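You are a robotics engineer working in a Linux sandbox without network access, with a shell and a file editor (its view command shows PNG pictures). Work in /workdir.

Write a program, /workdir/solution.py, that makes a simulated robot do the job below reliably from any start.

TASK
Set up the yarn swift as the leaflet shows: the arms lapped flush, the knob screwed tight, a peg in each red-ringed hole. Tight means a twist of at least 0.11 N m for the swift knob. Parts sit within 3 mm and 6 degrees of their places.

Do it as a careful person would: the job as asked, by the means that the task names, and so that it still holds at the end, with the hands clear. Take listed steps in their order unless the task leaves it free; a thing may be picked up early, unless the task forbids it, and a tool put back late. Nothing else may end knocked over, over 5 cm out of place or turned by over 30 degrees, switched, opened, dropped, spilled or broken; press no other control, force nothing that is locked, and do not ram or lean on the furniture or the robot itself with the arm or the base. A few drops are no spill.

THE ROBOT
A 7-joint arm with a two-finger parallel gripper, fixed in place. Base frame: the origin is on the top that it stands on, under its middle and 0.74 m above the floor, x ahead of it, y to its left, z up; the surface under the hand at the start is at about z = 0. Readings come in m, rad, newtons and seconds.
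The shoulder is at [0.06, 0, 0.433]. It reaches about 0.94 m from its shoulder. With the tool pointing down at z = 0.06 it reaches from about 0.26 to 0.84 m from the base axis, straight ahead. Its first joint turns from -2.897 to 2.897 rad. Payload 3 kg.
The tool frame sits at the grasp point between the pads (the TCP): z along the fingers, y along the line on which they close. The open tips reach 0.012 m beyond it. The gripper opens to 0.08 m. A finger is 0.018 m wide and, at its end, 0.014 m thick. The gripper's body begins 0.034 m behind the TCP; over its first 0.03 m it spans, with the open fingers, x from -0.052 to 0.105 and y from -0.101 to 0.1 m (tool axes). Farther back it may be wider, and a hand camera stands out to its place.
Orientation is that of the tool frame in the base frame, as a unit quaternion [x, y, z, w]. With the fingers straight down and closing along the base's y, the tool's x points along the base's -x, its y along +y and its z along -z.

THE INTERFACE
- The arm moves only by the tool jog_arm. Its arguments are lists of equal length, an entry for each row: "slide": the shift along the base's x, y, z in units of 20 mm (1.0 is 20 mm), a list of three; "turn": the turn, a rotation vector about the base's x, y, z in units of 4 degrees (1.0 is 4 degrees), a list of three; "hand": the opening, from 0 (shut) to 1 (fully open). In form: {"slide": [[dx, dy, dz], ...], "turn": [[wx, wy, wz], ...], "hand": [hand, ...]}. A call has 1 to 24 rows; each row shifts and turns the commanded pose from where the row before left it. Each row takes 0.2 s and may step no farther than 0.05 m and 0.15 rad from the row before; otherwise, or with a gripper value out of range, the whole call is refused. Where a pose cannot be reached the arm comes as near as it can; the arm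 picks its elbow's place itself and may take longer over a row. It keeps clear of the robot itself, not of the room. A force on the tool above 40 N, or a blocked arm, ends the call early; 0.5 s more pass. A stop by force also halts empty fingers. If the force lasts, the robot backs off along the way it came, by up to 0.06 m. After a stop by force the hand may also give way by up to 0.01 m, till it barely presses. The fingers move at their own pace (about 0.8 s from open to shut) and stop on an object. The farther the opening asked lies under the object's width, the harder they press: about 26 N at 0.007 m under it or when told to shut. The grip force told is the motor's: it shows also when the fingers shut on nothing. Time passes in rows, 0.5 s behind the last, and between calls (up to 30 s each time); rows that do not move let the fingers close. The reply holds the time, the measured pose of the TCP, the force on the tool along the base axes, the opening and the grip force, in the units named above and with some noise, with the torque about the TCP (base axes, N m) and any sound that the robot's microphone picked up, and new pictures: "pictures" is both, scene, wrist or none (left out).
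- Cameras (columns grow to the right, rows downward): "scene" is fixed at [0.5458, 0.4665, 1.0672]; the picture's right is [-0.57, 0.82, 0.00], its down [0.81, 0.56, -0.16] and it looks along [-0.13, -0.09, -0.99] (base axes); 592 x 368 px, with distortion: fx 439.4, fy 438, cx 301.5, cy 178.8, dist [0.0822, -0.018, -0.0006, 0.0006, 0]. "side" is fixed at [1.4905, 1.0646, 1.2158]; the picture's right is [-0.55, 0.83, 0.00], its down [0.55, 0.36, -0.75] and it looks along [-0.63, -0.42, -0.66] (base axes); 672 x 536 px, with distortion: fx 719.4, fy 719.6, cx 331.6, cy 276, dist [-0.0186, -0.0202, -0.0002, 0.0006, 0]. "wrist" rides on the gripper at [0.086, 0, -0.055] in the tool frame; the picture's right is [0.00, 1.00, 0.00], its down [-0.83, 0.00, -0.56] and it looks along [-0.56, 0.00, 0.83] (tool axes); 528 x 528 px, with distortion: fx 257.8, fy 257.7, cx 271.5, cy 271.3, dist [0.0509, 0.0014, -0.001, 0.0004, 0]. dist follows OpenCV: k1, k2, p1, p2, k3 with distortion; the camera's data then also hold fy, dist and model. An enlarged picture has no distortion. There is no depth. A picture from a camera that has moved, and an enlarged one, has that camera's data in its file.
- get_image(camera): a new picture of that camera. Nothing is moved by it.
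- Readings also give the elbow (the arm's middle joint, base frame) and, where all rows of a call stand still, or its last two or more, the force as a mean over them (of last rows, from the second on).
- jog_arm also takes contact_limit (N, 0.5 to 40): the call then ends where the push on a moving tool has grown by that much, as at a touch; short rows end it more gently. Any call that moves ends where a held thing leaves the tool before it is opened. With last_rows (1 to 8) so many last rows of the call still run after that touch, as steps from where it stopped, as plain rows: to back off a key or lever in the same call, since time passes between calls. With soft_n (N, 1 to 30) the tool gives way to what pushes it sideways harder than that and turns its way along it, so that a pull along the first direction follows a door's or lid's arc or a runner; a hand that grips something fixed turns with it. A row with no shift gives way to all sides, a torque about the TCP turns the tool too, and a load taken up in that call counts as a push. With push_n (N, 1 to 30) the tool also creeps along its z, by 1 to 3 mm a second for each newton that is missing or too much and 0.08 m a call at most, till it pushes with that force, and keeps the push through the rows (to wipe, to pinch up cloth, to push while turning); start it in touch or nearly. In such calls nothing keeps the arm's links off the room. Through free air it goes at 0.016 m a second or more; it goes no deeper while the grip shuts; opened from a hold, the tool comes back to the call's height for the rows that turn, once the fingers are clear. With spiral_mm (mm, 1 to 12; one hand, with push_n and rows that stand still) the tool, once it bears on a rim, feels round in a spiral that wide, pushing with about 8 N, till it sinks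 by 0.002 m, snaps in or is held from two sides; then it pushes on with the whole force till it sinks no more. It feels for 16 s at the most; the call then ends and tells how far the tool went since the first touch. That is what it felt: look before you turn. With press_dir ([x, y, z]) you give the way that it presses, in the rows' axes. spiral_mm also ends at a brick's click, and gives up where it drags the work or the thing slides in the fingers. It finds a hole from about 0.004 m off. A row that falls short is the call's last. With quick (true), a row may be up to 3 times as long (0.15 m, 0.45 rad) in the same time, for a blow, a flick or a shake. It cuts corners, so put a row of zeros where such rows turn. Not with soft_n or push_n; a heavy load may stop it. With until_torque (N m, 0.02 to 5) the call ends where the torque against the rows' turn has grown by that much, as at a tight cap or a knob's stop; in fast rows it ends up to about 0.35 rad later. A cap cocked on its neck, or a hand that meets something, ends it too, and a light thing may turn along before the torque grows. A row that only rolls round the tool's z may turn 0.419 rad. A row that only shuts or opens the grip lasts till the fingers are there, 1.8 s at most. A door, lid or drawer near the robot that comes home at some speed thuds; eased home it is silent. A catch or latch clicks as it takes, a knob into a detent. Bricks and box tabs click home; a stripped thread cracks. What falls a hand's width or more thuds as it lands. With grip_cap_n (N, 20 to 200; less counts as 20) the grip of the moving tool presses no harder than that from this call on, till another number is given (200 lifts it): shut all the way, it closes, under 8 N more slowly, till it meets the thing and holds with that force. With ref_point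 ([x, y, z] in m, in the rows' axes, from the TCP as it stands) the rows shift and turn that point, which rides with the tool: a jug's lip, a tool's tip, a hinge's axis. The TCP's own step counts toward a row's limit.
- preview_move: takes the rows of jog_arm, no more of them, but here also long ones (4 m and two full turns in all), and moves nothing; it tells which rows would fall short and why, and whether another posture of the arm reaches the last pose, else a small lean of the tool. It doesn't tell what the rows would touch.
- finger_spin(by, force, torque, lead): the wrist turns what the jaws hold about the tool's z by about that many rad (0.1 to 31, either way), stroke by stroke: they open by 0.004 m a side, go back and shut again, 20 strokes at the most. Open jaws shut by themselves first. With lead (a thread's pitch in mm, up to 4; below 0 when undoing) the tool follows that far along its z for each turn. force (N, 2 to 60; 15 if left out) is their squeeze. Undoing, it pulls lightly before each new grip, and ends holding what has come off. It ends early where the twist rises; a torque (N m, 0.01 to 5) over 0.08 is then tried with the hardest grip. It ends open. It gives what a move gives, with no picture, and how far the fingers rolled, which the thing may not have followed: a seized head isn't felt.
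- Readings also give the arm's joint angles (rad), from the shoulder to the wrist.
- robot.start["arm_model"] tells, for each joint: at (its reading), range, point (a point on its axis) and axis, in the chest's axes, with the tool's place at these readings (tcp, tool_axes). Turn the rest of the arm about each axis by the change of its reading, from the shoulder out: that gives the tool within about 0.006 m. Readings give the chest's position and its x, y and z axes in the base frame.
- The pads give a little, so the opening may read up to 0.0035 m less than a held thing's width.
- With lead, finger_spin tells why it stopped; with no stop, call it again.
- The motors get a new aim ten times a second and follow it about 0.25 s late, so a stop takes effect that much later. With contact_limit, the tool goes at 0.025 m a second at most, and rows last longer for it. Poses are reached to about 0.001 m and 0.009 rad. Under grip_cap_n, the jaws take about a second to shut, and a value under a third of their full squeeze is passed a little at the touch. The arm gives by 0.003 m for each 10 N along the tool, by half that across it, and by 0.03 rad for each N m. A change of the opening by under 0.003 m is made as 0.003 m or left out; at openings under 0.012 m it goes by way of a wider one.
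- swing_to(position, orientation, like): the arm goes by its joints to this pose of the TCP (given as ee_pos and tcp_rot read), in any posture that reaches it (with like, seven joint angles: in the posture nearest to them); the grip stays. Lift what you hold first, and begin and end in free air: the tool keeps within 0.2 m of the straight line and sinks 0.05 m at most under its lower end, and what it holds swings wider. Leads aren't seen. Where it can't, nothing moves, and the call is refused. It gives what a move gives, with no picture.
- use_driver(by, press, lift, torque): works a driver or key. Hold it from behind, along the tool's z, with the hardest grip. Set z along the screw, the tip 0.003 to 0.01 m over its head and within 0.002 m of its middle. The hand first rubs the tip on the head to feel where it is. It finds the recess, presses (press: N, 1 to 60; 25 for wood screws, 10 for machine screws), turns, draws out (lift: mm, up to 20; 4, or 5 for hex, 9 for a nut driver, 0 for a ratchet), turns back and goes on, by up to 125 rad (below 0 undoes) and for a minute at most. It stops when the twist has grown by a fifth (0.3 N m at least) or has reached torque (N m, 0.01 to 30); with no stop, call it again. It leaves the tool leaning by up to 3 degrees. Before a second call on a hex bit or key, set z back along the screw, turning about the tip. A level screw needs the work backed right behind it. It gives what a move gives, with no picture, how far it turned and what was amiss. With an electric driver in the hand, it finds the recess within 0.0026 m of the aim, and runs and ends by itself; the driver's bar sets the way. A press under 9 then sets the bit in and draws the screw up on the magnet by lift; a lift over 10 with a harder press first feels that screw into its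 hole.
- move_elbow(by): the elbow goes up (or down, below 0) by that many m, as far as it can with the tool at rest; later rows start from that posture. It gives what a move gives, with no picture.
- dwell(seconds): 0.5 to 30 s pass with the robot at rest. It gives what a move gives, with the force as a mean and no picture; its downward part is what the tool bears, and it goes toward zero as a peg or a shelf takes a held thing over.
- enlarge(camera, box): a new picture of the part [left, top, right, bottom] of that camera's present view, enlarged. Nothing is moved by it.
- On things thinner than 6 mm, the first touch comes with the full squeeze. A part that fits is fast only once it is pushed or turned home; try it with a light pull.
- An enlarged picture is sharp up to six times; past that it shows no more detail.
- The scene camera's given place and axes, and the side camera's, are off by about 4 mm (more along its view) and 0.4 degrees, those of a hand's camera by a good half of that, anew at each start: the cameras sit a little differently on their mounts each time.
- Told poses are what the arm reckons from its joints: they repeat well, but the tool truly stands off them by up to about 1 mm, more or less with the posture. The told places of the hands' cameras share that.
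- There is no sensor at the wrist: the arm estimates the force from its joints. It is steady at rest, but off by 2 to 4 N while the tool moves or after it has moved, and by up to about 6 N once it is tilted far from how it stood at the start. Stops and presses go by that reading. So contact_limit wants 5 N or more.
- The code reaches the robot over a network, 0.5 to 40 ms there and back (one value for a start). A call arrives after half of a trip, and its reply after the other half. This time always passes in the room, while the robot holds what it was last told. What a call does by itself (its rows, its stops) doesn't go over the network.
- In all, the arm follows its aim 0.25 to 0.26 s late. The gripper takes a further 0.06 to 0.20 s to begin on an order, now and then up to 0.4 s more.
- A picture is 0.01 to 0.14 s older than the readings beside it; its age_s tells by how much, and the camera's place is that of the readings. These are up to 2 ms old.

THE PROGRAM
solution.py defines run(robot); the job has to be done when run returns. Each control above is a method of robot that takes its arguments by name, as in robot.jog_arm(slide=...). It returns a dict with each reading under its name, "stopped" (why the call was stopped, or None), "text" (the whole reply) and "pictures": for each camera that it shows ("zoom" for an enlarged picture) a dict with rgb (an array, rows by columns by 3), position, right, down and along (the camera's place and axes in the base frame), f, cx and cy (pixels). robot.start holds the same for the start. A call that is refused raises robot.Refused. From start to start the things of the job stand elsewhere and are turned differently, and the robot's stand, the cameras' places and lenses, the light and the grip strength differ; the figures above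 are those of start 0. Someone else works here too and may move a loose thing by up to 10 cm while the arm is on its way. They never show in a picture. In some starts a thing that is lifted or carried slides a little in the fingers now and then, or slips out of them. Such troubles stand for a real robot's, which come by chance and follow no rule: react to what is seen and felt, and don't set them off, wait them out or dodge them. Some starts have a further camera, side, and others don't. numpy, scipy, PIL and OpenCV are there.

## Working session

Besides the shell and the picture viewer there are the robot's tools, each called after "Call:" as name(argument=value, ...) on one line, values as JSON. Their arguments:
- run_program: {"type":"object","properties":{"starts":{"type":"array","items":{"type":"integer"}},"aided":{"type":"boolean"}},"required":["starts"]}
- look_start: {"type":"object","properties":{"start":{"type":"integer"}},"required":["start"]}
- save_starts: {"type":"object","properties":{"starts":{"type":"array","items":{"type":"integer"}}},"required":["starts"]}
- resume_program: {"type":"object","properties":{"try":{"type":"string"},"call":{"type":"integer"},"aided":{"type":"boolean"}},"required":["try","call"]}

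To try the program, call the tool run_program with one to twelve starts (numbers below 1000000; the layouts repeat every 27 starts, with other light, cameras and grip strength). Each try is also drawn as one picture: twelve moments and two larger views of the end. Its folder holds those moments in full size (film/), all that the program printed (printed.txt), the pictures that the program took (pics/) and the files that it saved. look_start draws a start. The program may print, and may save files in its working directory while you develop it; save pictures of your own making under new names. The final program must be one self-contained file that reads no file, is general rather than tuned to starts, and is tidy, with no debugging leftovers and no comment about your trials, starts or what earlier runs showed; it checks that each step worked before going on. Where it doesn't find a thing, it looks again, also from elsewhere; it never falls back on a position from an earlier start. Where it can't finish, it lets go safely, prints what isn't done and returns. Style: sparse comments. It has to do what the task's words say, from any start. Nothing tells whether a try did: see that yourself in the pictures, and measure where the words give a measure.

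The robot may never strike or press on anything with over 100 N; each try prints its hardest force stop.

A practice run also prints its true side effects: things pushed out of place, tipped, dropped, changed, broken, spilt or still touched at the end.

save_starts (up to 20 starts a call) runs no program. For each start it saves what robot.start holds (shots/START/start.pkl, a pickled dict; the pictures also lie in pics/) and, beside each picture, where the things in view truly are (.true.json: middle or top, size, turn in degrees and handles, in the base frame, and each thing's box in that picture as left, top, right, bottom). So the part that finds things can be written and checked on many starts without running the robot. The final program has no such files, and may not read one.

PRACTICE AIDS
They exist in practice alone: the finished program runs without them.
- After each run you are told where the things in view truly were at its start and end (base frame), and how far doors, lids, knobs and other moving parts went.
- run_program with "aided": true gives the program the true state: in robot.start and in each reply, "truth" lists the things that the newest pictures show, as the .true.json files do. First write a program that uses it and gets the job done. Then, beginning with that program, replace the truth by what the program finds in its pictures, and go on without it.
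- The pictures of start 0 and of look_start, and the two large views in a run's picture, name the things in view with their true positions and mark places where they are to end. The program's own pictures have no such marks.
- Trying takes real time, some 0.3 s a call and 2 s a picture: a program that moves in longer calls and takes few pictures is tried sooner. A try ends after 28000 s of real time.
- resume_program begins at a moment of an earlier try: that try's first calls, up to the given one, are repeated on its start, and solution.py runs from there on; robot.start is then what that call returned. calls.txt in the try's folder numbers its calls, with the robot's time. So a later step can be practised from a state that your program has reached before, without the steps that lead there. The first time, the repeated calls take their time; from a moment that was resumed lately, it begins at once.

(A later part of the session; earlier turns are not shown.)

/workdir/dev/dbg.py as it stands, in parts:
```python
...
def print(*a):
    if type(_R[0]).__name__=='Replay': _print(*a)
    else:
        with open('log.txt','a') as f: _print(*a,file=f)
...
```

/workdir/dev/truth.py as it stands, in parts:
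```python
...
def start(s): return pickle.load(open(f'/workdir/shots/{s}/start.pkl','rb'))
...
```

```bash
cd /workdir/dev; cat src/f_bench.py; sed -n 1,200p src/g_scout.py
```

```text
# ---------------------------------------------------------------- planning

BLOCKED = 1000.0
TILTS = (0.0, 0.1, -0.1, 0.2, -0.2, 0.3, -0.3, 0.4, -0.4, 0.5, -0.5, 0.6, 0.7, 0.85)
AROUND = np.arange(36) * np.pi / 18


def crowding(gap):
    return 10 * np.exp(-np.maximum(gap, -0.01) / 0.007) + BLOCKED * (gap < 0.001)


def outside(points, box):
    return length(points - np.clip(points, *box))


def fan(point, yaws, tilts):
    return poses_of(point, *(angles.ravel() for angles in np.meshgrid(yaws, tilts)))


def grasps(kind, frame, tilts=TILTS):
    """The poses that take a part between the pads, with the fingertips clear of what it rests on."""
    axis = frame.R[:, 0 if kind.offset else 2]
    poses = fan(frame(kind.middle), AROUND if abs(axis[2]) > 0.99 else bearing(axis) + np.array([0, np.pi]), tilts)
    poses[:, :3] += kind.offset * np.outer(np.cos(poses[:, 3] - bearing(axis)), axis)
    cos, sin = np.cos(poses[:, 4]), abs(np.sin(poses[:, 4]))
    lowest = frame(kind.bulk)[:, 2].min() + 0.012 * cos + 0.009 * sin + 0.0016
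    poses[:, :3] -= tool_axes(poses)[..., 2] * np.maximum(0.0053, (lowest - poses[:, 2]) / cos)[:, None]
    return poses


def presses(kind, frame, opening):
    """The poses that set a fingertip on top of a part: both when shut, else either one."""
    centre, body = frame(kind.centre), frame(kind.bulk)
    top = body[length((body - centre) * FLAT) < 0.025, 2].max()
    poses = fan(centre * FLAT + UP * top, AROUND[::2], TILTS)
    axes = tool_axes(poses)
    poses[:, :3] += 0.009 * np.sign(poses[:, 4:]) * axes[..., 0] - 0.012 * axes[..., 2]
    aside = np.pad((opening / 2 + 0.007) * axes[..., 1], ((0, 0), (0, 2)))
    return np.vstack([poses + aside, poses - aside]) if opening else poses


def upright_tilt(held):
    """The tool's tilt at which the held part is upright."""
    return np.arctan2(held.R[0, 2], -held.R[2, 2])


def gripped(kind, pose, frame):
    """How a part lies in the fingers after a grasp; the pads square it up."""
    held = tool_frame(pose).inverse() @ frame
    axes = tool_axes([0, 0, 0, 0, upright_tilt(held)]).T
    return Frame(held(kind.middle) * [1, 0, 1] - axes @ kind.middle, axes)


def placings(kind, held, seat):
    """The poses that set the held part upright on its seat."""
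    yaws = bearing(seat.R[:, 0]) + AROUND[::18 if kind.offset else 2]
    return poses_of(seat.p - tool_axes(poses_of(seat.p, yaws, upright_tilt(held))) @ held.p, yaws, upright_tilt(held))


def somersault(frame):
    """The way that takes an arm by its end, swings it under the hand and lays it back turned over."""
    arc = np.linspace(0, np.pi / 2, 10)
    along = np.r_[[-0.17] * 4, 0.17 - 0.43 * (1 - np.sin(arc[1:]))]
    height = np.r_[0.0165, 0.2, 0.41, 0.41, 0.36 * np.cos(arc[1:]) + 0.009 * np.sin(arc[1:]) + 0.007]
    tilts = np.r_[[0.85] * 3, -1.0 * ramp(arc, np.pi / 2, np.pi / 4)]
    points = frame.p * FLAT + np.outer(along, frame.R[:, 0] * FLAT) + np.outer(height, UP)
    way = poses_of(points, np.full(len(points), bearing(-frame.R[:, 0])), tilts)
    way[:, 3] = way[0, 3]
    return way


class Bench:
    """Where things are on the table, and how much room they leave the robot."""

    def __init__(self, chain):
        self.chain, self.at, self.fixtures = chain, {}, {'stand': (STAND, 0.005), 'base': (BASE, 0.0)}

    def supposing(self, places):
        bench = copy(self)
        bench.at = {**self.at, **places}
        return bench

    def obstacles(self, skip=()):
        """Point clouds by name, each with the margin that it needs."""
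        parts = {name: (frame(KINDS[name].bulk), 0.0) for name, frame in self.at.items()}
        return {name: obstacle for name, obstacle in {**self.fixtures, **parts}.items() if name not in skip}

    def gap(self, points):
        return np.min([cKDTree(cloud).query(points)[0] - margin for cloud, margin in self.obstacles().values()], axis=0)

    def clearances(self, name, frames, skip=()):
        """How near a part would come to the other things in each of these frames."""
        obstacles = self.obstacles([name, *skip]).values()
        points = np.vstack([cloud for cloud, _ in obstacles])
        margins = np.concatenate([np.full(len(cloud), margin) for cloud, margin in obstacles])
        return np.array([(outside(frame.inverse()(points), KINDS[name].box) - margins).min() for frame in frames])

    def cost(self, poses, opening, touch=(), load=()):
        """For each pose, how near it comes to obstacles, the table and the joints' ends.

        load lists what rides with the tool, as (frame, box); it and the fingers may touch the
        parts named in touch.
        """
        joints, spare = self.chain.solve(poses)
        total = 4 * np.exp(-np.maximum(spare, 0) / 0.06) + BLOCKED * (spare < 0.02)
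        axes, limbs = tool_axes(poses), self.chain.limbs(joints)[:5]
        palm = [(Frame(), box) for box in HAND_BOXES]
        whole = palm + [(Frame(), box) for box in finger_boxes(opening)] + list(load)
        corners = np.vstack([frame(block(*box.T)) for frame, box in whole])
        total += BLOCKED * (poses[:, 2] + (axes[:, 2] @ corners.T).min(1) < -0.005)
        total += crowding(poses[:, 2] + (axes[:, 2] @ corners[:8 * len(palm)].T).min(1))
        for name, (cloud, margin) in self.obstacles().items():
            gap = np.ones(len(poses))
            near = np.flatnonzero((cKDTree(cloud).query(poses[:, :3])[0] < 0.26) & (total < BLOCKED))
            local = (cloud - poses[near, None, :3]) @ axes[near]
            for frame, box in palm if name in touch else whole:
                gap[near] = np.minimum(gap[near], outside(frame.inverse()(local), box).min(1))
            tall = cloud[cloud[:, 2] > 0.095]
            for start, end, radius in limbs if len(tall) and name != 'base' else ():
                span, offset = (end - start)[:, None], tall - start[:, None]
                share = np.clip((offset * span).sum(2) / (span ** 2).sum(2), 0, 1)
                gap = np.minimum(gap, length(offset - share[..., None] * span).min(1) - radius)
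            total += crowding(gap - margin)
        return total

    def approach_costs(self, poses, opening, touch=(), load=()):
        """The cost of coming down to each pose from above."""
        costs = self.cost(poses, opening, touch, load) + 12 * abs(poses[:, 4])
        for stage in shaft(poses)[1:]:
            free = costs < BLOCKED
            if free.any():
                above = self.cost(stage[free], opening, touch, load)
                costs[free] += np.where(above < BLOCKED, above / 3, above) + 30 * length((stage - poses)[free, :2])
        return costs

    def grasp_costs(self, name, tilts=TILTS):
        """The cost of each grasp, counting what is in the part's way when it is lifted."""
        kind, frame = KINDS[name], self.at[name]
        poses, on_edge = grasps(kind, frame, tilts), name in ARMS and abs(frame.R[2, 2]) < 0.7
        costs = self.approach_costs(poses, kind.opening, [name]) + BLOCKED * on_edge
        free = costs < BLOCKED
        for stage in shaft(poses[free])[2:] if free.any() else ():
            lifts, which = np.unique(np.round((stage - poses[free])[:, :3] * 200) / 200, axis=0, return_inverse=True)
            gaps = self.clearances(name, [Frame(lift) @ frame for lift in lifts], ['stand'] + ['foot'] * bool(frame.p[2] > 0.035))
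            costs[free] += np.where(gaps > 0.001, crowding(gaps) / 5, BLOCKED)[which.ravel()]
        return costs

    def press_costs(self, name, opening=0.0):
        return self.approach_costs(presses(KINDS[name], self.at[name], opening), opening, [name])

    def placing_costs(self, name, held, seat):
        kind = KINDS[name]
        poses = placings(kind, held, seat)
        if abs(poses[0, 4]) > 1:
            return np.full(len(poses), BLOCKED)
        return self.approach_costs(poses, kind.opening, [name, 'foot', 'ring', *ARMS], [(held, kind.box)])

    def route(self, start, goal, opening, load, sagged):
        """The legs of the way to the goal: up, across and down, no higher than needed."""
        swing, best = abs(azimuth(goal) - azimuth(start)), (np.inf, None)
        bulges = [None] * bool(swing < 1.5) + [0.0, 0.1, -0.1] * bool(swing > 0.3)
        for height in (0.0, 0.11, 0.14, 0.17, 0.21, 0.26, 0.32, 0.4):
            climbs = np.maximum(height - np.array([start[2], goal[2]]), 0)
            first, second = (within_reach(raised(pose, climb)) for pose, climb in zip((start, goal), climbs))
            up, down = glide(start, first), glide(second, goal)
            for extra, bulge in enumerate(bulges):
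                total = (100 if load else 30) * climbs.min() + 2 * (height < max(start[2], goal[2]) - 0.03) + extra
                if total < best[0]:
                    across = glide(first, second, bulge)
                    costs = self.cost(across, opening, load=load + sagged)
                    if costs.max() < BLOCKED:
                        total += costs.sum() + self.cost(np.vstack([up, down]), opening, load=load).sum()
                        best = min(best, (total, (up, across, down)), key=lambda route: route[0])
        if best[1] is None:
            raise Trouble('there is no free way for the arm')
        return best[1]


# ---------------------------------------------------------------- finding things

MIDDLE, HIGH = np.array([0.4, 0.0, 0.0]), 0.42
PARKS = poses_of(SHOULDER * FLAT + UP * HIGH + 0.4 * spin(UP, np.linspace(-1.5, 1.5, 7))[..., 0],
                 np.linspace(-1.5, 1.5, 7), 0.0)
ON_TABLE = np.array([0.02, 0.02, 0, 0, 0, 0.2])
LEAFLETS, LOOSE = ('leaflet', 'second leaflet'), (*ARMS, 'ring', 'knob')


class Scout:
    """Moves about the table and keeps track of the parts."""

    def __init__(self, robot):
        self.hand = Hand(robot)
        self.bench = Bench(self.hand.chain)
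        self.at = self.bench.at
        self.holding, self.held, self.built = None, None, ['foot']
        self.racked, self.room, self.arms_told_apart = list(PEGS), None, False

    @property
    def load(self):
        return [(self.held, KINDS[self.holding].box)] if self.holding else []

    def travel(self, goal):
        """Go to a pose in free air, leaving room for the held part to slide or sag on the way."""
        sag = Frame((0, 0, 0.01), turn([0, -0.2 * (self.holding in ARMS), 0]))
        sagged = [(sag @ held, box) for held, box in self.load]
        up, across, down = self.bench.route(self.hand.pose, goal, max(self.hand.opening, self.hand.asked), self.load, sagged)
        if len(across) > 4:
            self.hand.follow(up)
            self.hand.swing(across)
            self.hand.follow(down)
        else:
            self.hand.follow(up, across, down)
        if length((self.hand.pose - goal)[:4]) > 0.004:
            self.hand.move(goal)

    def hide_others(self, view, skip, level=0.0):
        """Hide what may stand in front of something that lies at this level."""
        bodies = [frame(KINDS[name].bulk) for name, frame in self.at.items() if name not in skip]
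        if self.holding:
            bodies.append((self.hand.tool @ self.held)(KINDS[self.holding].bulk))
        for body in bodies:
            if body[:, 2].max() > level + 0.003:
                view.hide(body if body[:, 2].min() > level - 0.003 else body[body[:, 2] > level + 0.003],
                          int(np.clip(0.002 * view.zoom(body), 2, 30)))
        return view

    def sightings(self, view, name, patterns, least, middle=MIDDLE, half=0.9):
        """The places in a view that look like a part, the likeliest first."""
        self.hide_others(view, [name] + self.racked * (name == 'rack') + ['foot', 'rack'] * (name in ('ring', 'knob', *PEGS)))
        for leaflet in LEAFLETS & self.bench.fixtures.keys():
            view.hide(self.bench.fixtures[leaflet][0])
        return [frame for pattern in patterns for score, frame in search(view, pattern, middle, half) if score > least]

    def slot(self, peg):
        return self.at['rack'] @ Frame((RACK_SLOTS[PEGS.index(peg)], 0, RACK_SEAT))

    def put(self, name, frame):
        self.at[name] = frame
        if name == 'rack':
            self.at.update({peg: self.slot(peg) for peg in self.racked})

    def clear_overview(self):
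        """The scene camera's view, with what the robot hides filled in from other postures."""
        view = self.hand.overview()
        joints, masks = self.hand.chain.solve(PARKS)[0], []
        for posture in joints:
            blank = copy(view)
            blank.seen = view.whole
            self.hand.hide_robot(blank, posture)
            masks.append(blank.seen)
        for _ in range(2):
            gains = np.array([np.mean(mask * (1 - view.seen)) for mask in masks])
            if gains.max() < 0.004:
                break
            detour = abs(azimuth(PARKS) - azimuth(self.hand.pose))
            self.travel(PARKS[np.argmax(gains - 0.001 * detour)])
            other = self.hand.overview()
            fresh = other.seen > view.seen
            view.rgb[fresh], view.seen[fresh] = other.rgb[fresh], 1
        return view

    def survey(self):
        """Note what the scene camera shows. Returns its view."""
        self.hand.follow([within_reach(raised(self.hand.pose, max(HIGH - self.hand.pose[2], 0)))])
        view = self.clear_overview()
        self.note_leaflets(view)
        for name in ('foot', 'rack', *LOOSE):
            for frame in self.sightings(view, name, KINDS[name].patterns[:1], 0.45 if name in ARMS else 0.72)[:1]:
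                self.put(name, frame)
        return view

    def note_leaflets(self, view):
        """Note where leaflets stand; their print tells them from a pale floor."""
        def printed(frame):
            sheet = cv2.erode(view.cover(frame(LEAFLET.solids[0][1])) * view.seen, np.ones((9, 9)))
            return ramp((view.colour('ink') * sheet).sum() / (1 + sheet.sum()), 0.03, 0.09)

        for name, least in zip(LEAFLETS, (0.18, 0.3)):
            score, place = max(((score * printed(frame), frame) for score, frame in search(view, LEAFLET_PATTERN, MIDDLE, 0.95, 0.01)),
                               key=lambda sighting: sighting[0])
            if score > least:
                frame = max((fit([view], LEAFLET, place @ Frame((along, 0, 0)), [0.02, 0.02, 0, 0, 0, 0.1], 0.025)
                             for along in (0, -0.035, 0.035, -0.07, 0.07)), key=lambda result: result[1])[0]
                self.bench.fixtures[name] = frame(LEAFLET_BULK), 0.012
                view.hide(frame(LEAFLET.solids[0][1]))

    def note_clutter(self, view):
        """Anything else of wood that stands on the table counts as an obstacle."""
        count, cell = 95, 0.01
        table = cv2.erode(np.uint8(ground_plan(view, view.colour('table'), MIDDLE, count, cell) > 0.5), np.ones((3, 3)))
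        _, patches, sizes, _ = cv2.connectedComponentsWithStats(cv2.morphologyEx(table, cv2.MORPH_CLOSE, np.ones((9, 9))))
        top = cv2.fillConvexPoly(0 * table, cv2.convexHull(cv2.findNonZero(np.uint8(patches == 1 + np.argmax(sizes[1:, 4])))), 1)
        wood = ground_plan(view, view.colour('dark wood'), MIDDLE, count, cell, 0.02) > 0.5
        things = cv2.connectedComponents(np.uint8(wood))[1]
        wood &= (np.bincount(things.ravel(), top.ravel())[things] > 4) & (cv2.dilate(top, np.ones((21, 21))) > 0)
        points = MIDDLE + np.c_[(np.argwhere(wood) - count) * cell, np.zeros(wood.sum())]
        points = points[self.bench.gap(points) > 0.03]
        if len(points):
            self.bench.fixtures['clutter'] = np.vstack([points[::2] + UP * z for z in (0.02, 0.06, 0.095)]), 0.008

    def hover(self, point, height, swing=0.0):
        """Go above a point (beside it, with an arm in the hand), turning by about `swing` either way."""
        for level in np.arange(height, HIGH + 0.08, 0.07):
            poses = poses_of(point * FLAT + UP * level, AROUND[::3], 0.0)
            poses[:, :3] += 0.13 * (self.holding in ARMS) * tool_axes(poses)[..., 1]
            poses = within_reach(poses)
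            costs = self.bench.cost(poses, 0.08, load=self.load)
            costs += (0.3 + swing) * abs(abs(poses[:, 3] - self.hand.pose[3]) - swing)
            if costs.min() < BLOCKED:
                return self.travel(poses[np.argmin(costs)])

    def lookouts(self, last):
        """Views from more and more places, each with the square that is worth searching in it."""
        if last:
            self.hover(last.p, 0.3)
            yield self.hand.look(), last.p, 0.25
        yield self.clear_overview(), MIDDLE, 0.9
        if last:
            self.spin_cross(lambda bench, angle: BLOCKED * max(0.5 - abs(angle), 0))
            self.hover(last.p, 0.3, 2.0)
            yield self.hand.look(), last.p, 0.25
        for radius, angle in [(0.45, a) for a in np.linspace(-1.5, 1.5, 6)] + [(0.7, a) for a in np.linspace(1.4, -1.4, 7)]:
            point = SHOULDER * FLAT + radius * heading(angle)
            self.hover(point, HIGH)
            yield self.hand.look(), point, 0.4

    def find(self, name):
        """Look for a part that is not where it was thought to be, and tell how it lies."""
        kind, last = KINDS[name], self.at.get(name)
        known = [frame.p for frame in self.at.values()]
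        self.at.pop(name, None)
        self.racked = [peg for peg in self.racked if peg != name]
        if name in PEGS and self.identify(name, self.trace_peg(last(kind.centre))):
            return None
        for view, middle, half in self.lookouts(last):
            places = self.sightings(view, name, kind.patterns, 0.5, middle, half)
            for place in [place for place in places if not known or length(known - place.p).min() < 0.4][:3]:
                if not kind.width:
                    return self.put(name, place)
                if self.identify(name, self.trace_peg(place.p) if name in PEGS else kind.rests(place)):
                    return None
        raise Trouble(f'the {name} is nowhere to be seen')

    def trace_peg(self, point):
        """The frames, head or tenon first, of a stray rod near a point that looks blue from three sides."""
        def blueness(points):
            return sum(sample(field, view.project(points.reshape(len(points), -1, 3))) for view, field in fields)

        fields = []
        for swing in (0.0, 1.5, 3.0):
            self.hover(point, 0.24, swing)
            view = self.hide_others(self.hand.look(), [name for name in self.at if name not in PEGS])
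            blue = np.uint8(view.colour('blue') * view.seen > 0.5)
            other = self.hide_others(view, ['foot', 'rack']).seen * (1 - blue)
            fields.append((view, np.minimum(cv2.distanceTransform(blue, cv2.DIST_L2, 3), 6) - 4 * other))
        space = point * FLAT + grid(*[np.arange(-30, 30) * 0.004] * 2, np.arange(2, 32) * 0.004)
        centres = space[np.argsort(-blueness(space.reshape(60, -1, 3)).ravel())[:400]]
        axes = Rotation.random(600, 0).as_matrix()
        rods = centres[:, None, None] + axes[:, None, :, 2] * np.linspace(-0.036, 0.042, 7)[:, None]
        scores = blueness(rods).reshape(rods.shape[:3]).mean(2) - 99 * (rods[..., 2].min(2) < 0.002)
        k, turned = np.unravel_index(np.argmax(scores), scores.shape)
        frame, centre = Frame(centres[k], axes[turned]), KINDS[PEGS[0]].centre
        return [frame @ Frame(UP * along, turn([0, pitch, 0])) @ Frame(-centre)
                for along, pitch in product((0, 0.007, -0.007, 0.014, -0.014, 0.021, -0.021), (0, np.pi)) if scores.max() > 4]

    def close_up(self, name, frame):
        centre = frame(KINDS[name].centre)
        return self.hide_others(self.hand.zoom(centre, KINDS[name].radius + 0.03), [name], max(centre[2], 0.024))

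    def identify(self, name, guesses):
        """Tell from two sides which guess of a part's frame is right. Returns whether any is."""
        def score(frame):
            return np.mean([view.match(kind.shape, frame, 0.0006) for view in views])

        if not guesses:
            return False
```

```bash
cd /workdir/dev; sed -n 201,420p src/g_scout.py
```

```text
        kind, views = KINDS[name], []
        centre = guesses[0](kind.centre)
        for swing in (0.0, 2.0):
            self.hover(centre, centre[2] + 0.15, swing)
            views.append(self.close_up(name, guesses[0]))
        levels = [fit(views, kind.shape, guess, ON_TABLE, 0.015)[0] for guess in guesses]
        level = max(levels, key=score)
        leaning = max((fit(views, kind.shape, frame, [0.01] * 3 + [0.15] * 3, 0.006)[0] for frame in guesses + levels), key=score)
        frame = leaning if score(leaning) > score(level) + 0.1 * (name not in PEGS) else level
        lowest = frame(kind.bulk)[:, 2].min()
        if score(frame) > 0.6:
            self.at[name] = Frame(-UP * lowest * (lowest < 0.002)) @ frame
        return score(frame) > 0.6

    def inspect(self, name):
        self.hover(self.at[name](KINDS[name].centre), 0.17)
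        if not self.locate(name):
            self.find(name)

    def calibrate(self):
        """Find how the hand camera sits on its mount, from several looks at the foot."""
        for _ in range(3):
            foot = self.at['foot']
            yaws = azimuth(foot.p) + np.linspace(-1.7, 3.2, 13)
            low = within_reach(poses_of(foot.p + UP * 0.115, yaws, 0.0))
            costs = self.bench.cost(low, 0.08, ['foot'])
            first = np.argmin(costs[:-8] + costs[4:-4] + costs[8:])
            order = [first, first + 4, first + 8][::1 if self.hand.pose[3] < low[first + 4, 3] else -1]
            views = []
            for k, lift in zip(np.repeat(order, 2), (0.13, 0, 0, 0.13, 0.13, 0)):
                self.travel(within_reach(raised(low[k], lift)))
                views.append(self.hide_others(self.hand.look(), ['foot']))
            frame, quality, shift = fit(views, FOOT, foot, ON_TABLE, 0.025, camera_slack=[0.003] * 3 + [0.005] * 3)
            if quality > 0.6:
                self.hand.wrist_shift = shift
                self.at['foot'] = frame
                return
            self.find('foot')
        raise Trouble('the foot cannot be measured')

    def measure_rack(self):
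        for _ in range(3):
            self.hover(self.at['rack'].p, 0.21)
            if self.locate_rack(self.at['rack'].p, 0.11):
                return
            self.find('rack')
        raise Trouble('the rack cannot be measured')

    def find_missing(self, *names):
        for name in names:
            if name not in self.at:
                self.find(name)

    def take_bearings(self):
        """Survey the table; the foot and the rack, measured from near by, then correct the rest."""
        view = self.survey()
        self.find_missing('foot', 'rack')
        rough = dict(self.at)
        self.calibrate()
        self.measure_rack()
        offsets = [self.at[name].p - rough[name].p for name in ('foot', 'rack')]
        offset = np.mean([offset for offset in offsets if length(offset) < 0.02] or [np.zeros(3)], axis=0)
        self.hand.scene_shift, view.camera = offset, Frame(offset) @ view.camera
        self.at.update({name: Frame(offset) @ frame for name, frame in self.at.items() if name in LOOSE})
        self.bench.fixtures.update({name: (cloud + offset, margin)
                                    for name, (cloud, margin) in self.bench.fixtures.items() if name in LEAFLETS})
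        self.find_missing(*LOOSE)
        self.at.update(zip(ARMS, sorted((self.at[arm] for arm in ARMS), key=lambda arm: length(arm.p - self.at['foot'].p))))
        self.note_clutter(view)
        self.room = Delaunay(np.vstack([frame(KINDS[name].bulk) for name, frame in self.at.items()])[:, :2])

    def locate(self, name):
        """Measure a loose part from just above it. Returns whether it is there."""
        kind, guess = KINDS[name], self.at[name]
        if name in self.racked:
            return self.locate_rack(guess.p, 0.075)
        if name in ARMS and abs(guess.R[2, 2]) > 0.7 and length((guess.p - self.at['foot'].p) * FLAT) > 0.01:
            return self.locate_arm(name)
        view = self.close_up(name, guess)
        frame, quality, _ = max((fit([view], kind.shape, guess, ON_TABLE, reach) for reach in (0.004, 0.015)), key=lambda result: result[1])
        if quality > 0.55:
            self.at[name] = frame
        return quality > 0.55

    def locate_arm(self, name):
        """Measure an arm and see which way its notch faces; the first one seen tells the two apart."""
        shape, hub, rough = KINDS[name].shape, HUBS[name], self.at[name]
        level = rough(ARM_BULK)[:, 2].min()
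        wide = self.hide_others(self.hand.look(), [name], level)
        rough = fit([wide], shape, rough, [0.01, 0.02, 0, 0, 0, 0.1], 0.015, rough.R)[0]
        close = self.hide_others(self.hand.zoom(rough(KINDS[name].centre) + UP * 0.005, 0.03), [name], rough.p[2] + 0.009 * rough.R[2, 2])
        if sample(close.seen, close.project(rough(grid([-NOTCH, 0, NOTCH], [0], [0.009])))[None]).min() < 1:
            return False
        for guess in (rough, rough @ OVERTURNED):
            starts = [guess @ Frame((along, 0, 0)) for along in np.linspace(-0.015, 0.015, 21)]
            starts.sort(key=lambda start: -close.match(hub, start, 0.001))
            frame = max((fit([wide, close], shape, start, [0.005, 0.002, 0, 0, 0, 0.02], 0.002, guess.R)[0] for start in starts[:2]),
                        key=lambda frame: close.match(hub, frame))
            if close.match(hub, frame) > 0.6:
                self.at[name] = frame
                if frame.R[2, 2] < 0 and not self.arms_told_apart:
                    self.at.update(zip(ARMS, (self.at[ARMS[1]], frame @ OVERTURNED)))
                self.arms_told_apart = True
                return True
        return False

    def locate_rack(self, point, radius):
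        shape = Shape([(colour, points + [x, 0, RACK_SEAT]) for peg, x in zip(PEGS, RACK_SLOTS) if peg in self.racked
                       for colour, points in SEATED_PEG.solids])
        view = self.hide_others(self.hand.zoom(point * FLAT + UP * 0.07, radius), ['rack', *self.racked], 0.03)
        slack = [0.01, 0.01, 0, 0, 0, 0.05 * (len(self.racked) > 1)]
        rack, quality, _ = max((fit([view], shape, self.at['rack'] @ Frame(shift), slack, 0.008)
                                for shift in grid([0, -0.008, 0.008], [0, -0.008, 0.008], [0])), key=lambda result: result[1])
        if quality > 0.5:
            self.put('rack', rack)
        return quality > 0.5

    def measure_held(self):
        """How the part lies in the fingers now; it can slide and pivot between the pads."""
        kind, peg = KINDS[self.holding], self.holding in PEGS
        part = tool_frame(self.hand.pose) @ self.held
        views = [self.hand.zoom(part(UP * z), 0.035) for z in ((0.02, 0.08) if peg else kind.middle[2:])]
        if self.holding in ARMS:
            views.append(self.hand.look())
        tool, best = self.hand.tool, (0, self.held)
        pitches = np.arange(-8, 6) * 0.15 if self.holding in ARMS else np.arange(-3, 4) * 0.1
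        sinks = np.arange(7 if peg else 3) * 0.005
        for sink, pitch in sorted(product(sinks, pitches), key=lambda slide: slide[0] + 0.03 * abs(slide[1])):
            guess = Frame(-UP * sink) @ tool @ Frame(R=turn([0, pitch, 0])) @ self.held
            frame = fit(views, kind.shape, guess, [0.003, 0.0007, 0.003, 0.004, 0.06, 0.006], 0.005, tool.R)[0]
            quality, held = np.mean([view.match(kind.shape, frame) for view in views]), tool.inverse() @ frame
            slide = length((held(kind.middle) - self.held(kind.middle)) * [1, 1, 0.4]) * (self.holding not in ARMS)
            if quality > 0.55 and quality - 20 * slide > best[0]:
                best = quality - 20 * slide, held
            if quality > 0.85:
                break
        self.held = best[1]
        return best[0] > 0

    def measure_foot(self):
        view = self.hide_others(self.hand.look(), ['foot'])
        frame, quality, _ = fit([view], FOOT, self.at['foot'], ON_TABLE, 0.012)
        if quality > 0.5:
            self.move_swift(frame.p)
        return quality > 0.5

    def move_swift(self, point):
        offset = Frame(point - self.at['foot'].p)
        self.at.update({name: offset @ self.at[name] for name in self.built})

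    def measure_cross(self, name, focus=None, turns=(0,)):
        """Measure how a mounted arm has turned and dipped on the spindle."""
        old = self.at[name]
        views = [self.hand.look()]
        if focus is not None:
            views.append(self.hand.zoom(old(focus), 0.04))
        for view in views:
            self.hide_others(view, [name], CROSS_TOP - 0.005)
        frame, quality, _ = max((fit(views, KINDS[name].shape, old @ upright((0, 0, 0), yaw),
                                     [0.0007, 0.0007, 0.0007, 0.03, 0.05, 0.1], 0.012, old.R) for yaw in turns),
                                key=lambda result: result[1])
        if quality > 0.55:
            change = frame @ old.inverse()
            self.at.update({part: change @ self.at[part] for part in self.built if part in ARMS + PEGS})
        return quality > 0.55

    def find_swift(self):
        """Look for the foot and what is on it again, after it has been shifted or spun."""
        for _ in range(3):
            self.hover(self.at['foot'].p, 0.26)
            if self.measure_foot():
                if 'lower arm' not in self.built or self.measure_cross('lower arm', turns=np.arange(-8, 9) * 0.1):
                    return
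            places = {name: self.at.pop(name) for name in self.built}
            self.at['foot'] = places['foot']
            self.find('foot')
            point = self.at['foot'].p
            self.at.update(places)
            self.move_swift(point)
        raise Trouble('the swift cannot be measured')

    def spin_cross(self, effort):
        """Spin the cross by one of its arms, where that lowers effort(bench, angle) enough."""
        def spun(angle):
            change = upright(hub, angle) @ Frame(-hub)
            return self.bench.supposing({part: change @ self.at[part] for part in parts})

        def carried(angle):
            return np.c_[upright(hub, angle)(handles[:, :3] - hub), handles[:, 3] + angle, handles[:, 4]]

        parts = [part for part in self.built if part in ARMS + PEGS and part in self.at]
        if not parts:
            return
        hub = self.at['foot'].p
        handles = np.vstack([fan(self.at[arm]((x, 0, 0.0145)), bearing(self.at[arm].R[:, 0]) + AROUND[::18], TILTS[:5])
                             for arm in parts if arm in ARMS for x in (-0.07, 0.07)])
        costs, best = self.bench.approach_costs(handles, 0.036, ARMS), (effort(self.bench, 0) - 100, 0, None)
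        for sense in (1, -1):
            totals = costs.copy()
            for angle in sense * AROUND[1:19]:
                bench = spun(angle)
                totals += bench.cost(carried(angle), 0.036, ARMS) / 5
                if min(bench.clearances(arm, [bench.at[arm]], self.built)[0] for arm in parts if arm in ARMS) < 0.008:
                    break
                if totals.min() < 100 and totals.min() + 10 * abs(angle) < best[0] - 30:
                    best = min(best, (effort(bench, angle) + totals.min() + 10 * abs(angle), angle, np.argmin(totals)), key=lambda plan: plan[0])
        _, angle, choice = best
        if angle:
            self.hand.asked = 0.036
            self.travel(shaft(handles[choice])[-1])
            if not self.hand.feel(shaft(handles[choice])[::-1], 10):
                self.hand.feel([carried(step)[choice] for step in np.linspace(0, angle, 18)], 15)
                self.at.update(spun(self.hand.pose[3] - handles[choice, 3]).at)
            self.hand.rise()
            self.find_swift()
```

```bash
cd /workdir/dev; cat src/h_job.py
```

```text
# ---------------------------------------------------------------- handling

REGRASP, DRAG = 200.0, 600.0
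SEATS = {'ring': RING_SEAT, 'lower arm': ARM_SEAT, 'upper arm': ARM_SEAT, 'knob': THREAD_START}
ENDS = (Frame(), upright((0, 0, 0), np.pi))
HOLES = tuple(product(ARMS, (-PEG_RADIUS, PEG_RADIUS)))


class Handler(Scout):
    """Gets each part into the fingers in a way that lets it be set on its seat."""

    def __init__(self, robot):
        super().__init__(robot)
        self.angle, self.hole = 0.0, HOLES[0]

    def on_spindle(self, height, yaw=0.0):
        return upright(self.at['foot'].p + UP * height, yaw)

    def crossed(self, angle):
        """The bench as it will be with both arms on."""
        return self.bench.supposing({arm: self.on_spindle(ARM_SEAT, angle + k * np.pi / 2) for k, arm in enumerate(ARMS)})

    def seat(self, name, at):
        if name in PEGS:
            arm, x = self.hole
            return upright(at[arm]((x, 0, 0.018)) * FLAT + UP * (CROSS_TOP - TENON), bearing(at[arm].R[:, 0]))
        return self.on_spindle(SEATS[name], bearing(at[ARMS[0]].R[:, 1]) if name == ARMS[1] else self.angle)

    def seated(self, name, frame):
        return length(frame.p - self.seat(name, self.at).p) < (0.005 if name in PEGS else 0.003) and frame.R[2, 2] > np.cos(0.1)

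    def find(self, name):
        """A part that was last over its seat may have fallen onto it."""
        if name in self.at and KINDS[name].width:
            seat = self.seat(name, self.at)
            if length((self.at[name].p - seat.p) * FLAT) < 0.03 and self.identify(name, [seat, Frame(UP * 0.009) @ seat]):
                return
        super().find(name)

    def plan(self, bench, name):
        """The cost and the number of the best grasp, counting the placing that follows from it."""
        kind, frame = KINDS[name], bench.at[name]
        poses, sequels = grasps(kind, frame), {}
        costs = bench.grasp_costs(name) + 0.2 * abs(poses[:, 3] - self.hand.pose[3])
        for k in np.flatnonzero(costs < min(costs.min() + REGRASP, BLOCKED)):
            held = gripped(kind, poses[k], frame)
            tilt = round(upright_tilt(held), 1)
            if tilt not in sequels:
                sequels[tilt] = min(bench.placing_costs(name, held, self.seat(name, bench.at)).min(),
                                    REGRASP + 100 * abs(tilt) * (name not in ARMS))
            costs[k] += sequels[tilt]
        return costs.min(), np.argmin(costs)

    def pick(self, name):
        for _ in range(10):
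            cost, choice = self.plan(self.bench, name)
            if cost >= REGRASP:
                self.inspect(name)
                self.spin_cross(lambda bench, _: min(self.plan(bench, name)[0], DRAG + bench.press_costs(name).min()))
                cost, choice = self.plan(self.bench, name)
            if cost >= BLOCKED:
                self.drag(name)
            elif self.grasp(name, choice):
                return
        raise Trouble(f'the {name} could not be grasped')

    def grasp(self, name, choice):
        """Come down over a part, measuring it twice on the way, and take it by the chosen grasp.

        Returns False where the part turns out to lie otherwise than planned for.
        """
        kind, low = KINDS[name], 3 if name in PEGS else 2
        pose = grasps(kind, self.at[name])[choice]
        self.hand.asked = kind.opening
        self.travel(shaft(pose)[-1])
        for high in (True, False):
            seen = self.locate(name)
            aim = grasps(kind, self.at[name])[choice]
            if (not seen or length((aim - pose) * [1, 1, 1, 0.1, 0]) > 0.012
                    or self.bench.approach_costs(aim[None], kind.opening, [name])[0] >= BLOCKED):
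                break
            pose = aim
            if high and self.hand.feel(shaft(pose)[low:][::-1], 12):
                break
        else:
            self.hand.move(shaft(pose)[low], within=0.001)
            if self.take(name, pose):
                return True
            seen = False
        self.hand.follow(shaft(pose)[-1:])
        if not seen:
            self.find(name)
        return False

    def take(self, name, pose):
        """From just above the pose: go down, shut the fingers and lift. Returns whether they hold the part."""
        if not self.hand.feel([pose], 10):
            self.held = gripped(KINDS[name], self.hand.pose, self.at[name])
            self.shut_on(name)
        self.hand.rise()
        return self.holding is not None

    def shut_on(self, name):
        """Shut the fingers. Returns whether they hold the part; if not, they open again."""
        self.hand.grip(0.0)
        if abs(self.hand.opening - KINDS[name].width + 0.001) < 0.0025:
            self.hand.width, self.holding = self.hand.opening, name
            self.racked = [peg for peg in self.racked if peg != name]
            del self.at[name]
        else:
            self.hand.grip(KINDS[name].opening)
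        return self.holding is not None

    def release(self, frame):
        name, self.holding = self.holding, None
        self.at[name] = frame
        if name in PEGS and self.held(KINDS[name].middle)[2] > 0.0085 and frame.R[2, 2] > 0.9:
            self.wipe_off(name, frame.R[:, 0])
        else:
            self.hand.grip(KINDS[name].opening)
        self.hand.rise()

    def wipe_off(self, peg, along):
        """A peg whose head has slid down to the pads can cling to one; let its hole pull it off."""
        self.hand.grip(0.05)
        pose = self.hand.pose
        sides = pose + np.outer([0.016, -0.016], np.r_[along, 0, 0])
        for side in sides[self.bench.cost(sides, 0.05, [peg]) < BLOCKED]:
            self.hand.feel([side], 10)
        self.hand.follow([pose], step=0.008)

    def plan_drag(self, name):
        """The fingers' opening, whether they hook the part, their pose, and the pull that makes room for a grasp."""
        def outcome(pull):
            if self.bench.clearances(name, [Frame(pull * share) @ frame for share in (0.3, 0.6, 1)]).min() < 0.002:
                return BLOCKED
            after = self.bench.supposing({name: Frame(pull) @ frame})
            return (min(after.grasp_costs(name, TILTS[::3]).min(), REGRASP) + 40 * length(pull)
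                    + 500 * cKDTree(self.spots()).query((frame(kind.centre) + pull) * FLAT)[0]
                    + 20 * (name in ARMS) * pull @ frame.R[:, 2] / length(pull))

        kind, frame, spans = KINDS[name], self.at[name], (0.035, 0.07, 0.11)
        outcomes = {angle: [outcome(span * heading(angle)) for span in spans] for angle in AROUND[::3]}
        for hooked, opening in product((True, False) if name == 'knob' else (False,), (0.0, 0.08)):
            best = (BLOCKED / 3, None, None)
            for angle in outcomes:
                poses = presses(kind, frame, opening) - hooked * np.r_[0.036 * heading(angle) + 0.016 * UP, 0, 0]
                costs = self.bench.approach_costs(poses, opening, [] if hooked else [name])
                costs += 60 * hooked * abs(np.sin(2 * (poses[:, 3] - angle)))
                poses, costs = poses[np.argsort(costs)[:30]], np.sort(costs)[:30]
                for span, rest in zip(spans, outcomes[angle]):
                    shift = np.r_[(span + 0.01 * hooked) * heading(angle), 0, 0]
                    if rest + costs[0] / 3 < best[0]:
                        totals = rest + (costs + self.bench.cost(poses + shift / 2, opening, [name])
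                                         + self.bench.approach_costs(poses + shift, opening, [name])) / 3
                        best = min(best, (totals.min(), poses[np.argmin(totals)], shift), key=lambda plan: plan[0])
            if best[1] is not None:
                return opening, hooked, *best[1:]
        raise Trouble(f'there is no room to get at the {name}')

    def drag(self, name):
        """Draw a part along with a fingertip, set behind it or pressed on it; an arm on edge topples."""
        self.hand.asked, hooked, pose, shift = self.plan_drag(name)
        self.travel(shaft(pose)[-1])
        if not self.hand.feel(shaft(pose)[not hooked:][::-1], 12) and (hooked or self.hand.feel([raised(pose, -0.012)], 5)):
            start = raised(self.hand.pose, -0.0015)
            self.hand.follow([start], [start + shift], step=0.005, contact_limit=12 if hooked else 35)
            self.at[name] = Frame((self.hand.pose - start)[:3] * FLAT - 0.01 * hooked * shift[:3] / length(shift)) @ self.at[name]
            self.hand.follow([self.hand.pose - 0.004 * hooked * shift / length(shift)])
        self.hand.rise()
        self.hand.asked = KINDS[name].opening
        self.inspect(name)

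    def spots(self):
        """Points of the table among which the parts were laid out."""
        points = grid(np.arange(-0.3, 0.9, 0.025), np.arange(-0.9, 0.9, 0.025), [0])
        return points[self.room.find_simplex(points[:, :2]) >= 0]

    def put_down(self):
        """Lay the held part on a free spot, as nearly upright as can be and ready for its next grasp."""
        name, kind = self.holding, KINDS[self.holding]
        wanted = wrap(upright_tilt(self.held) - kind.pitches)
        tilts = np.clip(wanted, -0.5, 0.85)
        rest = np.argmin(np.maximum(abs(wanted - tilts), 0.5))
        overturned = name in ARMS and rest > 0
        bench = self.crossed(self.angle) if name == 'knob' and ARMS[1] not in self.built else self.bench
        spots = self.spots()
        places = list(product(spots[bench.gap(spots) > 0.04], AROUND[::1 if name in ARMS else 3]))
        np.random.default_rng(0).shuffle(places)

        def frames(tilt):
            return [kind.lay(spot, tool_axes([0, 0, 0, yaw, tilt]) @ self.held.R) for spot, yaw in places]

        lying = frames(wanted[rest])
        inside = [self.room.find_simplex(frame(kind.box * [0.9, 0, 1])[:, :2]).min() >= 0 for frame in lying]
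        places = [place for place, good in zip(places, inside & (bench.clearances(name, lying) > 0.015)) if good][:800]
        if not places:
            raise Trouble(f'there is no room to put the {name} down')
        lying = frames(wanted[rest])
        poses = poses_of([(frame @ self.held.inverse()).p for frame in frames(tilts[rest])],
                         np.array([yaw for _, yaw in places]), tilts[rest])
        costs = bench.approach_costs(poses, kind.opening, load=self.load) + 5 * length(poses[:, :3] - self.hand.pose[:3])
        if overturned:
            costs += np.minimum(*(self.somersault_costs(lying, end) for end in ENDS))
        best = (BLOCKED, None)
        for _ in range(10):
            k = np.argmin(costs)
            if costs[k] + 20 < best[0]:
                best = min(best, (costs[k] + (0 if overturned else self.plan(bench.supposing({name: lying[k]}), name)[0]), k),
                           key=lambda plan: plan[0])
            costs[length((poses - poses[k]) * [1, 1, 0, 0.05 * (name != 'knob'), 0]) < 0.06] = np.inf
        choice = best[1]
        if choice is None:
            raise Trouble(f'there is no room to put the {name} down')
        self.travel(shaft(poses[choice])[-1])
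        self.hand.feel([*shaft(poses[choice])[::-1], raised(poses[choice], -0.01)], 6)
        self.release(lying[choice])
        if kind.pitches[rest] or tilts[rest] != wanted[rest]:
            self.find(name)
        if overturned:
            self.overturn(name)

    def somersault_costs(self, frames, end):
        ways = np.array([somersault(frame @ end) for frame in frames])
        swing = np.vstack([(frame @ end)(grid(np.linspace(-0.42, 0.2, 12), [0], [0])) * FLAT + UP * 0.18 for frame in frames])
        return (self.bench.cost(ways.reshape(-1, 5), 0.05, ARMS).reshape(len(frames), -1).max(1)
                + crowding(self.bench.gap(swing) - 0.04).reshape(len(frames), -1).max(1))

    def overturn(self, name):
        """Turn an arm that lies with its notch the wrong way end over end."""
        self.inspect(name)
        frame = self.at[name]
        cost, end = min(((self.somersault_costs([frame], end)[0], end) for end in ENDS), key=lambda plan: plan[0])
        if frame.R[2, 2] > -0.9 or cost >= BLOCKED:
            return
        way = somersault(frame @ end)
        self.hand.asked = KINDS[name].opening
        self.travel(shaft(way[0])[-1])
        self.hand.move(shaft(way[0])[2], within=0.001)
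        if self.take(name, way[0]):
            self.hand.follow(way[1:3], way[3:4], step=0.02)
            self.hand.feel(way[4:], 20)
            self.release(frame @ OVERTURNED)
            self.inspect(name)


# ---------------------------------------------------------------- the job

class Job(Handler):
    """The steps of the leaflet."""

    def plan_cross(self):
        """Choose the cross's turn that leaves most room for all later steps."""
        def placing(bench, name, seat):
            kind, frame = KINDS[name], Frame(MIDDLE)
            return min(bench.placing_costs(name, gripped(kind, grasps(kind, frame, [0.0])[0], frame), seat).min(), 60)

        plans = []
        for angle in np.arange(12) * np.pi / 24:
            bench = self.crossed(angle)
            total = min(bench.grasp_costs('knob', TILTS[::3]).min(), 15)
            for arm in ARMS:
                total += 3 * placing(bench, arm, bench.at[arm]) + crowding(bench.clearances(arm, [bench.at[arm]], ['foot', 'ring', *ARMS])[0] / 3)
            total += sum(placing(bench, PEGS[0], bench.at[arm] @ Frame((x, 0, 0.003))) for arm, x in HOLES)
            for yaw in (angle, angle + np.pi / 2):
                half_built = self.bench.supposing({ARMS[0]: self.on_spindle(ARM_SEAT, yaw)})
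                plans.append((total + min(half_built.grasp_costs(ARMS[1], TILTS[:5]).min(), 60), yaw))
        self.angle = min(plans)[1]

    def prepare_cross(self):
        """Tell the arms apart, choose the cross's turn, and move the knob away if that would shut it in."""
        if not self.holding:
            self.inspect(ARMS[0])
            self.plan_cross()
            if self.crossed(self.angle).grasp_costs('knob').min() < self.bench.grasp_costs('knob').min() + 15:
                return True
            self.pick('knob')
        self.put_down()
        return True

    def measure_seat(self, name):
        if name in PEGS:
            arm, x = self.hole
            return self.measure_cross(arm, (x, 0, 0.018))
        return self.measure_foot() and (name != ARMS[1] or self.measure_cross(ARMS[0]))

    def insert(self):
        """Lower the held part onto its seat, aiming by the wrist camera.

        Returns False where the way that it is held leaves no room for that.
        """
        name, kind = self.holding, KINDS[self.holding]
        depth = TENON + 0.004 if name in PEGS else SPINDLE_TOP - SEATS[name]
        lift = 0.02 if name in ARMS else 0.0
        for _ in range(8):
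            seat = self.seat(name, self.at)
            poses, costs = placings(kind, self.held, seat), self.bench.placing_costs(name, self.held, seat)
            if name in PEGS:
                costs += 3 * abs(np.sin(poses[:, 3] - bearing(seat.R[:, 0])))
            choice = np.argmin(costs + 0.2 * abs(poses[:, 3] - self.hand.pose[3]))
            if costs[choice] >= BLOCKED:
                return False
            self.travel(within_reach(raised(poses[choice], depth + 0.014 + lift)))
            self.measure_held()
            if lift or abs(upright_tilt(self.held) - poses[choice, 4]) > 0.1:
                lift = 0.0
                continue
            if not self.measure_seat(name):
                self.find_swift()
                if name == ARMS[0]:
                    self.plan_cross()
                continue
            pose = placings(kind, self.held, self.seat(name, self.at))[choice]
            if length((pose - poses[choice]) * [1, 1, 1, 0.1, 0.1]) > 0.012:
                continue
            self.hand.move(raised(pose, depth + 0.004), step=0.01, within=0.0004)
            for force in (6, 8):
                self.hand.feel([raised(pose, -0.004)], force)
                if self.hand.pose[2] - pose[2] < 0.0035:
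                    return True
            self.hand.follow([raised(pose, depth + 0.014)], step=0.01)
        return False

    def bring(self, name):
        """Fetch a part and lower it onto its seat. Returns whether it is there, still held."""
        if not self.holding:
            self.pick(name)
        if self.insert():
            return True
        self.put_down()
        return False

    def leave(self):
        """Let go of the held part and see where it then lies, unless it clings to the fingers."""
        name, peg = self.holding, self.holding in PEGS
        seat = self.seat(name, self.at)
        self.release(seat)
        views = [self.hand.zoom(seat.p + UP * (0.05 if peg else 0.01), 0.06)] + [self.hand.look() for _ in range(name in ARMS)]
        for view in views:
            self.hide_others(view, [name], seat.p[2] + (0.025 if peg else 0.004))
        frame, quality, _ = fit(views, SEATED_PEG if peg else KINDS[name].shape, seat, [0.0007, 0.0007, 0.005, 0.03, 0.03, 0.03], 0.006)
        if (quality < 0.5 or not self.seated(name, frame)) and not self.shut_on(name):
            self.find_swift()
            self.find(name)

    def mount(self, *names):
        """Seat the one of these parts that is easiest to take. Returns whether one is seen on its seat."""
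        def seated():
            return [name for name in names if name in self.at and self.seated(name, self.at[name])]

        if not seated() and self.bring(self.holding or min(names, key=lambda name: self.bench.grasp_costs(name, TILTS[::3]).min())):
            self.leave()
        self.built += seated()
        return bool(seated())

    def screw_on(self):
        """Bring the knob and screw it down the whole thread, from a square grasp on the spindle's axis."""
        if not self.bring('knob'):
            return False
        kind, pose, seat = KINDS['knob'], self.hand.pose, self.seat('knob', self.at)
        square = np.r_[grasps(kind, seat, [0.0])[0, :3], pose[3], 0]
        self.hand.width, self.holding, self.at['knob'] = 0.0, None, seat
        if length((pose - square) * [1, 1, 0.5, 0, 0.06]) > 0.002:
            self.hand.grip(kind.opening)
            self.hand.move(square, step=0.008, within=0.0005)
        travel, thread = 0.0, THREAD_START - KNOB_SEAT
        for _ in range(5):
            reply = self.hand.robot.finger_spin(by=25, force=15, torque=KNOB_TORQUE, lead=THREAD_PITCH * 1000)
            self.hand.note(reply, touch=True)
            travel += THREAD_PITCH * reply['fingers rolled'] / (2 * np.pi)
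            tight = 'torque asked for' in (reply['stopped'] or '')
            if tight or not travel:
                break
        self.hand.grip(kind.opening)
        self.hand.rise()
        if not tight:
            self.find('knob')
            return False
        if travel < 0.85 * thread:
            raise Trouble('the knob jams before it is down')
        self.at['knob'] = self.on_spindle(KNOB_SEAT)
        self.built.append('knob')
        return True

    def persist(self, step, *names):
        """Repeat a step until it has worked; after a mishap, first see where things are now."""
        for _ in range(10):
            try:
                if step(*names):
                    return
            except Mishap as mishap:
                print(f'Trying again: {mishap}')
                self.hand.rise()
                if self.holding and not self.hand.width:
                    name, self.holding = self.holding, None
                    self.hand.grip(KINDS[name].opening)
                    self.at[name] = upright((tool_frame(self.hand.pose) @ self.held)(KINDS[name].centre) * FLAT)
                    self.find(name)
                self.find_swift()
        raise Trouble('a step failed again and again')

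    def work(self):
        self.take_bearings()
        self.persist(self.mount, 'ring')
        self.persist(self.prepare_cross)
        for arm in ARMS:
            self.persist(self.mount, arm)
        self.persist(self.screw_on)
        for self.hole in HOLES:
            self.persist(self.mount, *(peg for peg in PEGS if peg not in self.built))

    def stand_down(self):
        """Let go of anything still held, and take the hand away."""
        with suppress(Trouble, self.hand.robot.Refused):
            if self.holding and self.hand.width:
                self.put_down()
        with suppress(Trouble, self.hand.robot.Refused):
            if self.holding and self.hand.width:
                self.hand.feel([raised(self.hand.pose, -self.hand.pose[2])], 6)
        with suppress(Trouble, self.hand.robot.Refused):
            self.holding = None
            self.hand.grip(max(self.hand.asked, min(self.hand.opening + 0.019, 0.08)))
            self.hand.rise()
            self.hover(self.hand.pose[:3], 0.35)


def run(robot):
    job = Job(robot)
    try:
        job.work()
    except (Trouble, robot.Refused) as trouble:
        missing = [name for name in (*SEATS, *PEGS) if name not in job.built]
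        print(f'Not done: {trouble}. Not fitted: {", ".join(missing)}.')
    job.stand_down()
```

```bash
cd /workdir/dev; cp -r src src_v4; cat > q.py <<'E'
import ast,re,glob,collections
src=''.join(open(f).read() for f in sorted(glob.glob('src/*.py')))
t=ast.parse(src)
loads=collections.Counter()
for n in ast.walk(t):
    if isinstance(n,ast.Name) and isinstance(n.ctx,ast.Load): loads[n.id]+=1
    if isinstance(n,ast.Attribute) and isinstance(n.ctx,ast.Load): loads[n.attr]+=1
for n in ast.walk(t):
    if isinstance(n,(ast.FunctionDef,ast.ClassDef)) and not loads[n.name] and not n.name.startswith('__'): print('unused def',n.name)
    if isinstance(n,ast.Name) and isinstance(n.ctx,ast.Store) and not loads[n.id] and n.id!='_': print('unused name',n.id,n.lineno)
    if isinstance(n,ast.Attribute) and isinstance(n.ctx,ast.Store) and not loads[n.attr]: print('unused attr',n.attr,n.lineno)
    if isinstance(n,(ast.Import,ast.ImportFrom)):
        for a in n.names:
            if not loads[(a.asname or a.name)]: print('unused import',a.name)
for f in ast.walk(t):
    if isinstance(f,ast.FunctionDef):
        l={n.id for n in ast.walk(f) if isinstance(n,ast.Name) and isinstance(n.ctx,ast.Load)}
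        for n in ast.walk(f):
            if isinstance(n,ast.Name) and isinstance(n.ctx,ast.Store) and n.id not in l and n.id!='_': print('unused local',f.name,n.id)
        for a in f.args.args:
            if a.arg not in l and a.arg not in('self','_'): print('unused arg',f.name,a.arg)
for c in re.findall(r"'([a-z ]+)': (?:ramp|warm|cv2|np)",src):
    print(c,src.count("'%s'"%c))
print(max(len(l) for l in src.splitlines()), sum(len(l)>130 for l in src.splitlines()))
print([ (i+1) for i,l in enumerate(src.splitlines()) if len(l)>140])
print(re.findall(r'truth|open\(|pickle|debug',src))
for m in re.finditer(r'\n\n\n\n+',src): print('blank',src[:m.start()].count('\n'))
E
python3 q.py; cat p.py | head -30; cat sub.py
```

```text
table 6
bare 3
paper 4
ink 2
wood 10
dark wood 6
brass 4
red 9
reddish 2
blue 8
bluish 2
146 9
[1305, 1579]
[]
blank 580
from sub import *
sub('d_body.py','''        wanted, used = tool_axes(poses), [0, 1, 3, 4, 5, 6]
''','''        wanted, ease = tool_axes(poses), np.array([1, 1, 0.15, 1, 1, 1, 1])
''')
between('d_body.py','            slope = np.concatenate([np.cross(axes','        spare = np.minimum(q','''            slope = np.concatenate([np.cross(axes, p[:, None] - points), 0.3 * axes], 2) * ease[:, None]
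            step = ease * np.linalg.solve(slope @ slope.transpose(0, 2, 1) + 1e-4 * np.eye(7), slope @ error[..., None])[..., 0]
            q += step / np.maximum(1, abs(step).max(1, keepdims=True) / 0.6)
''')
def sub(p,a,b,n=1):
    p='/workdir/dev/src/'+p; s=open(p).read(); assert s.count(a)==n,(p,a,s.count(a)); open(p,'w').write(s.replace(a,b))
def between(p,a,b,new):
    p='/workdir/dev/src/'+p; s=open(p).read(); assert s.count(a)==1,(p,a,s.count(a)); i=s.index(a); j=s.index(b,i+len(a)) if b else len(s); open(p,'w').write(s[:i]+new+s[j:])
```

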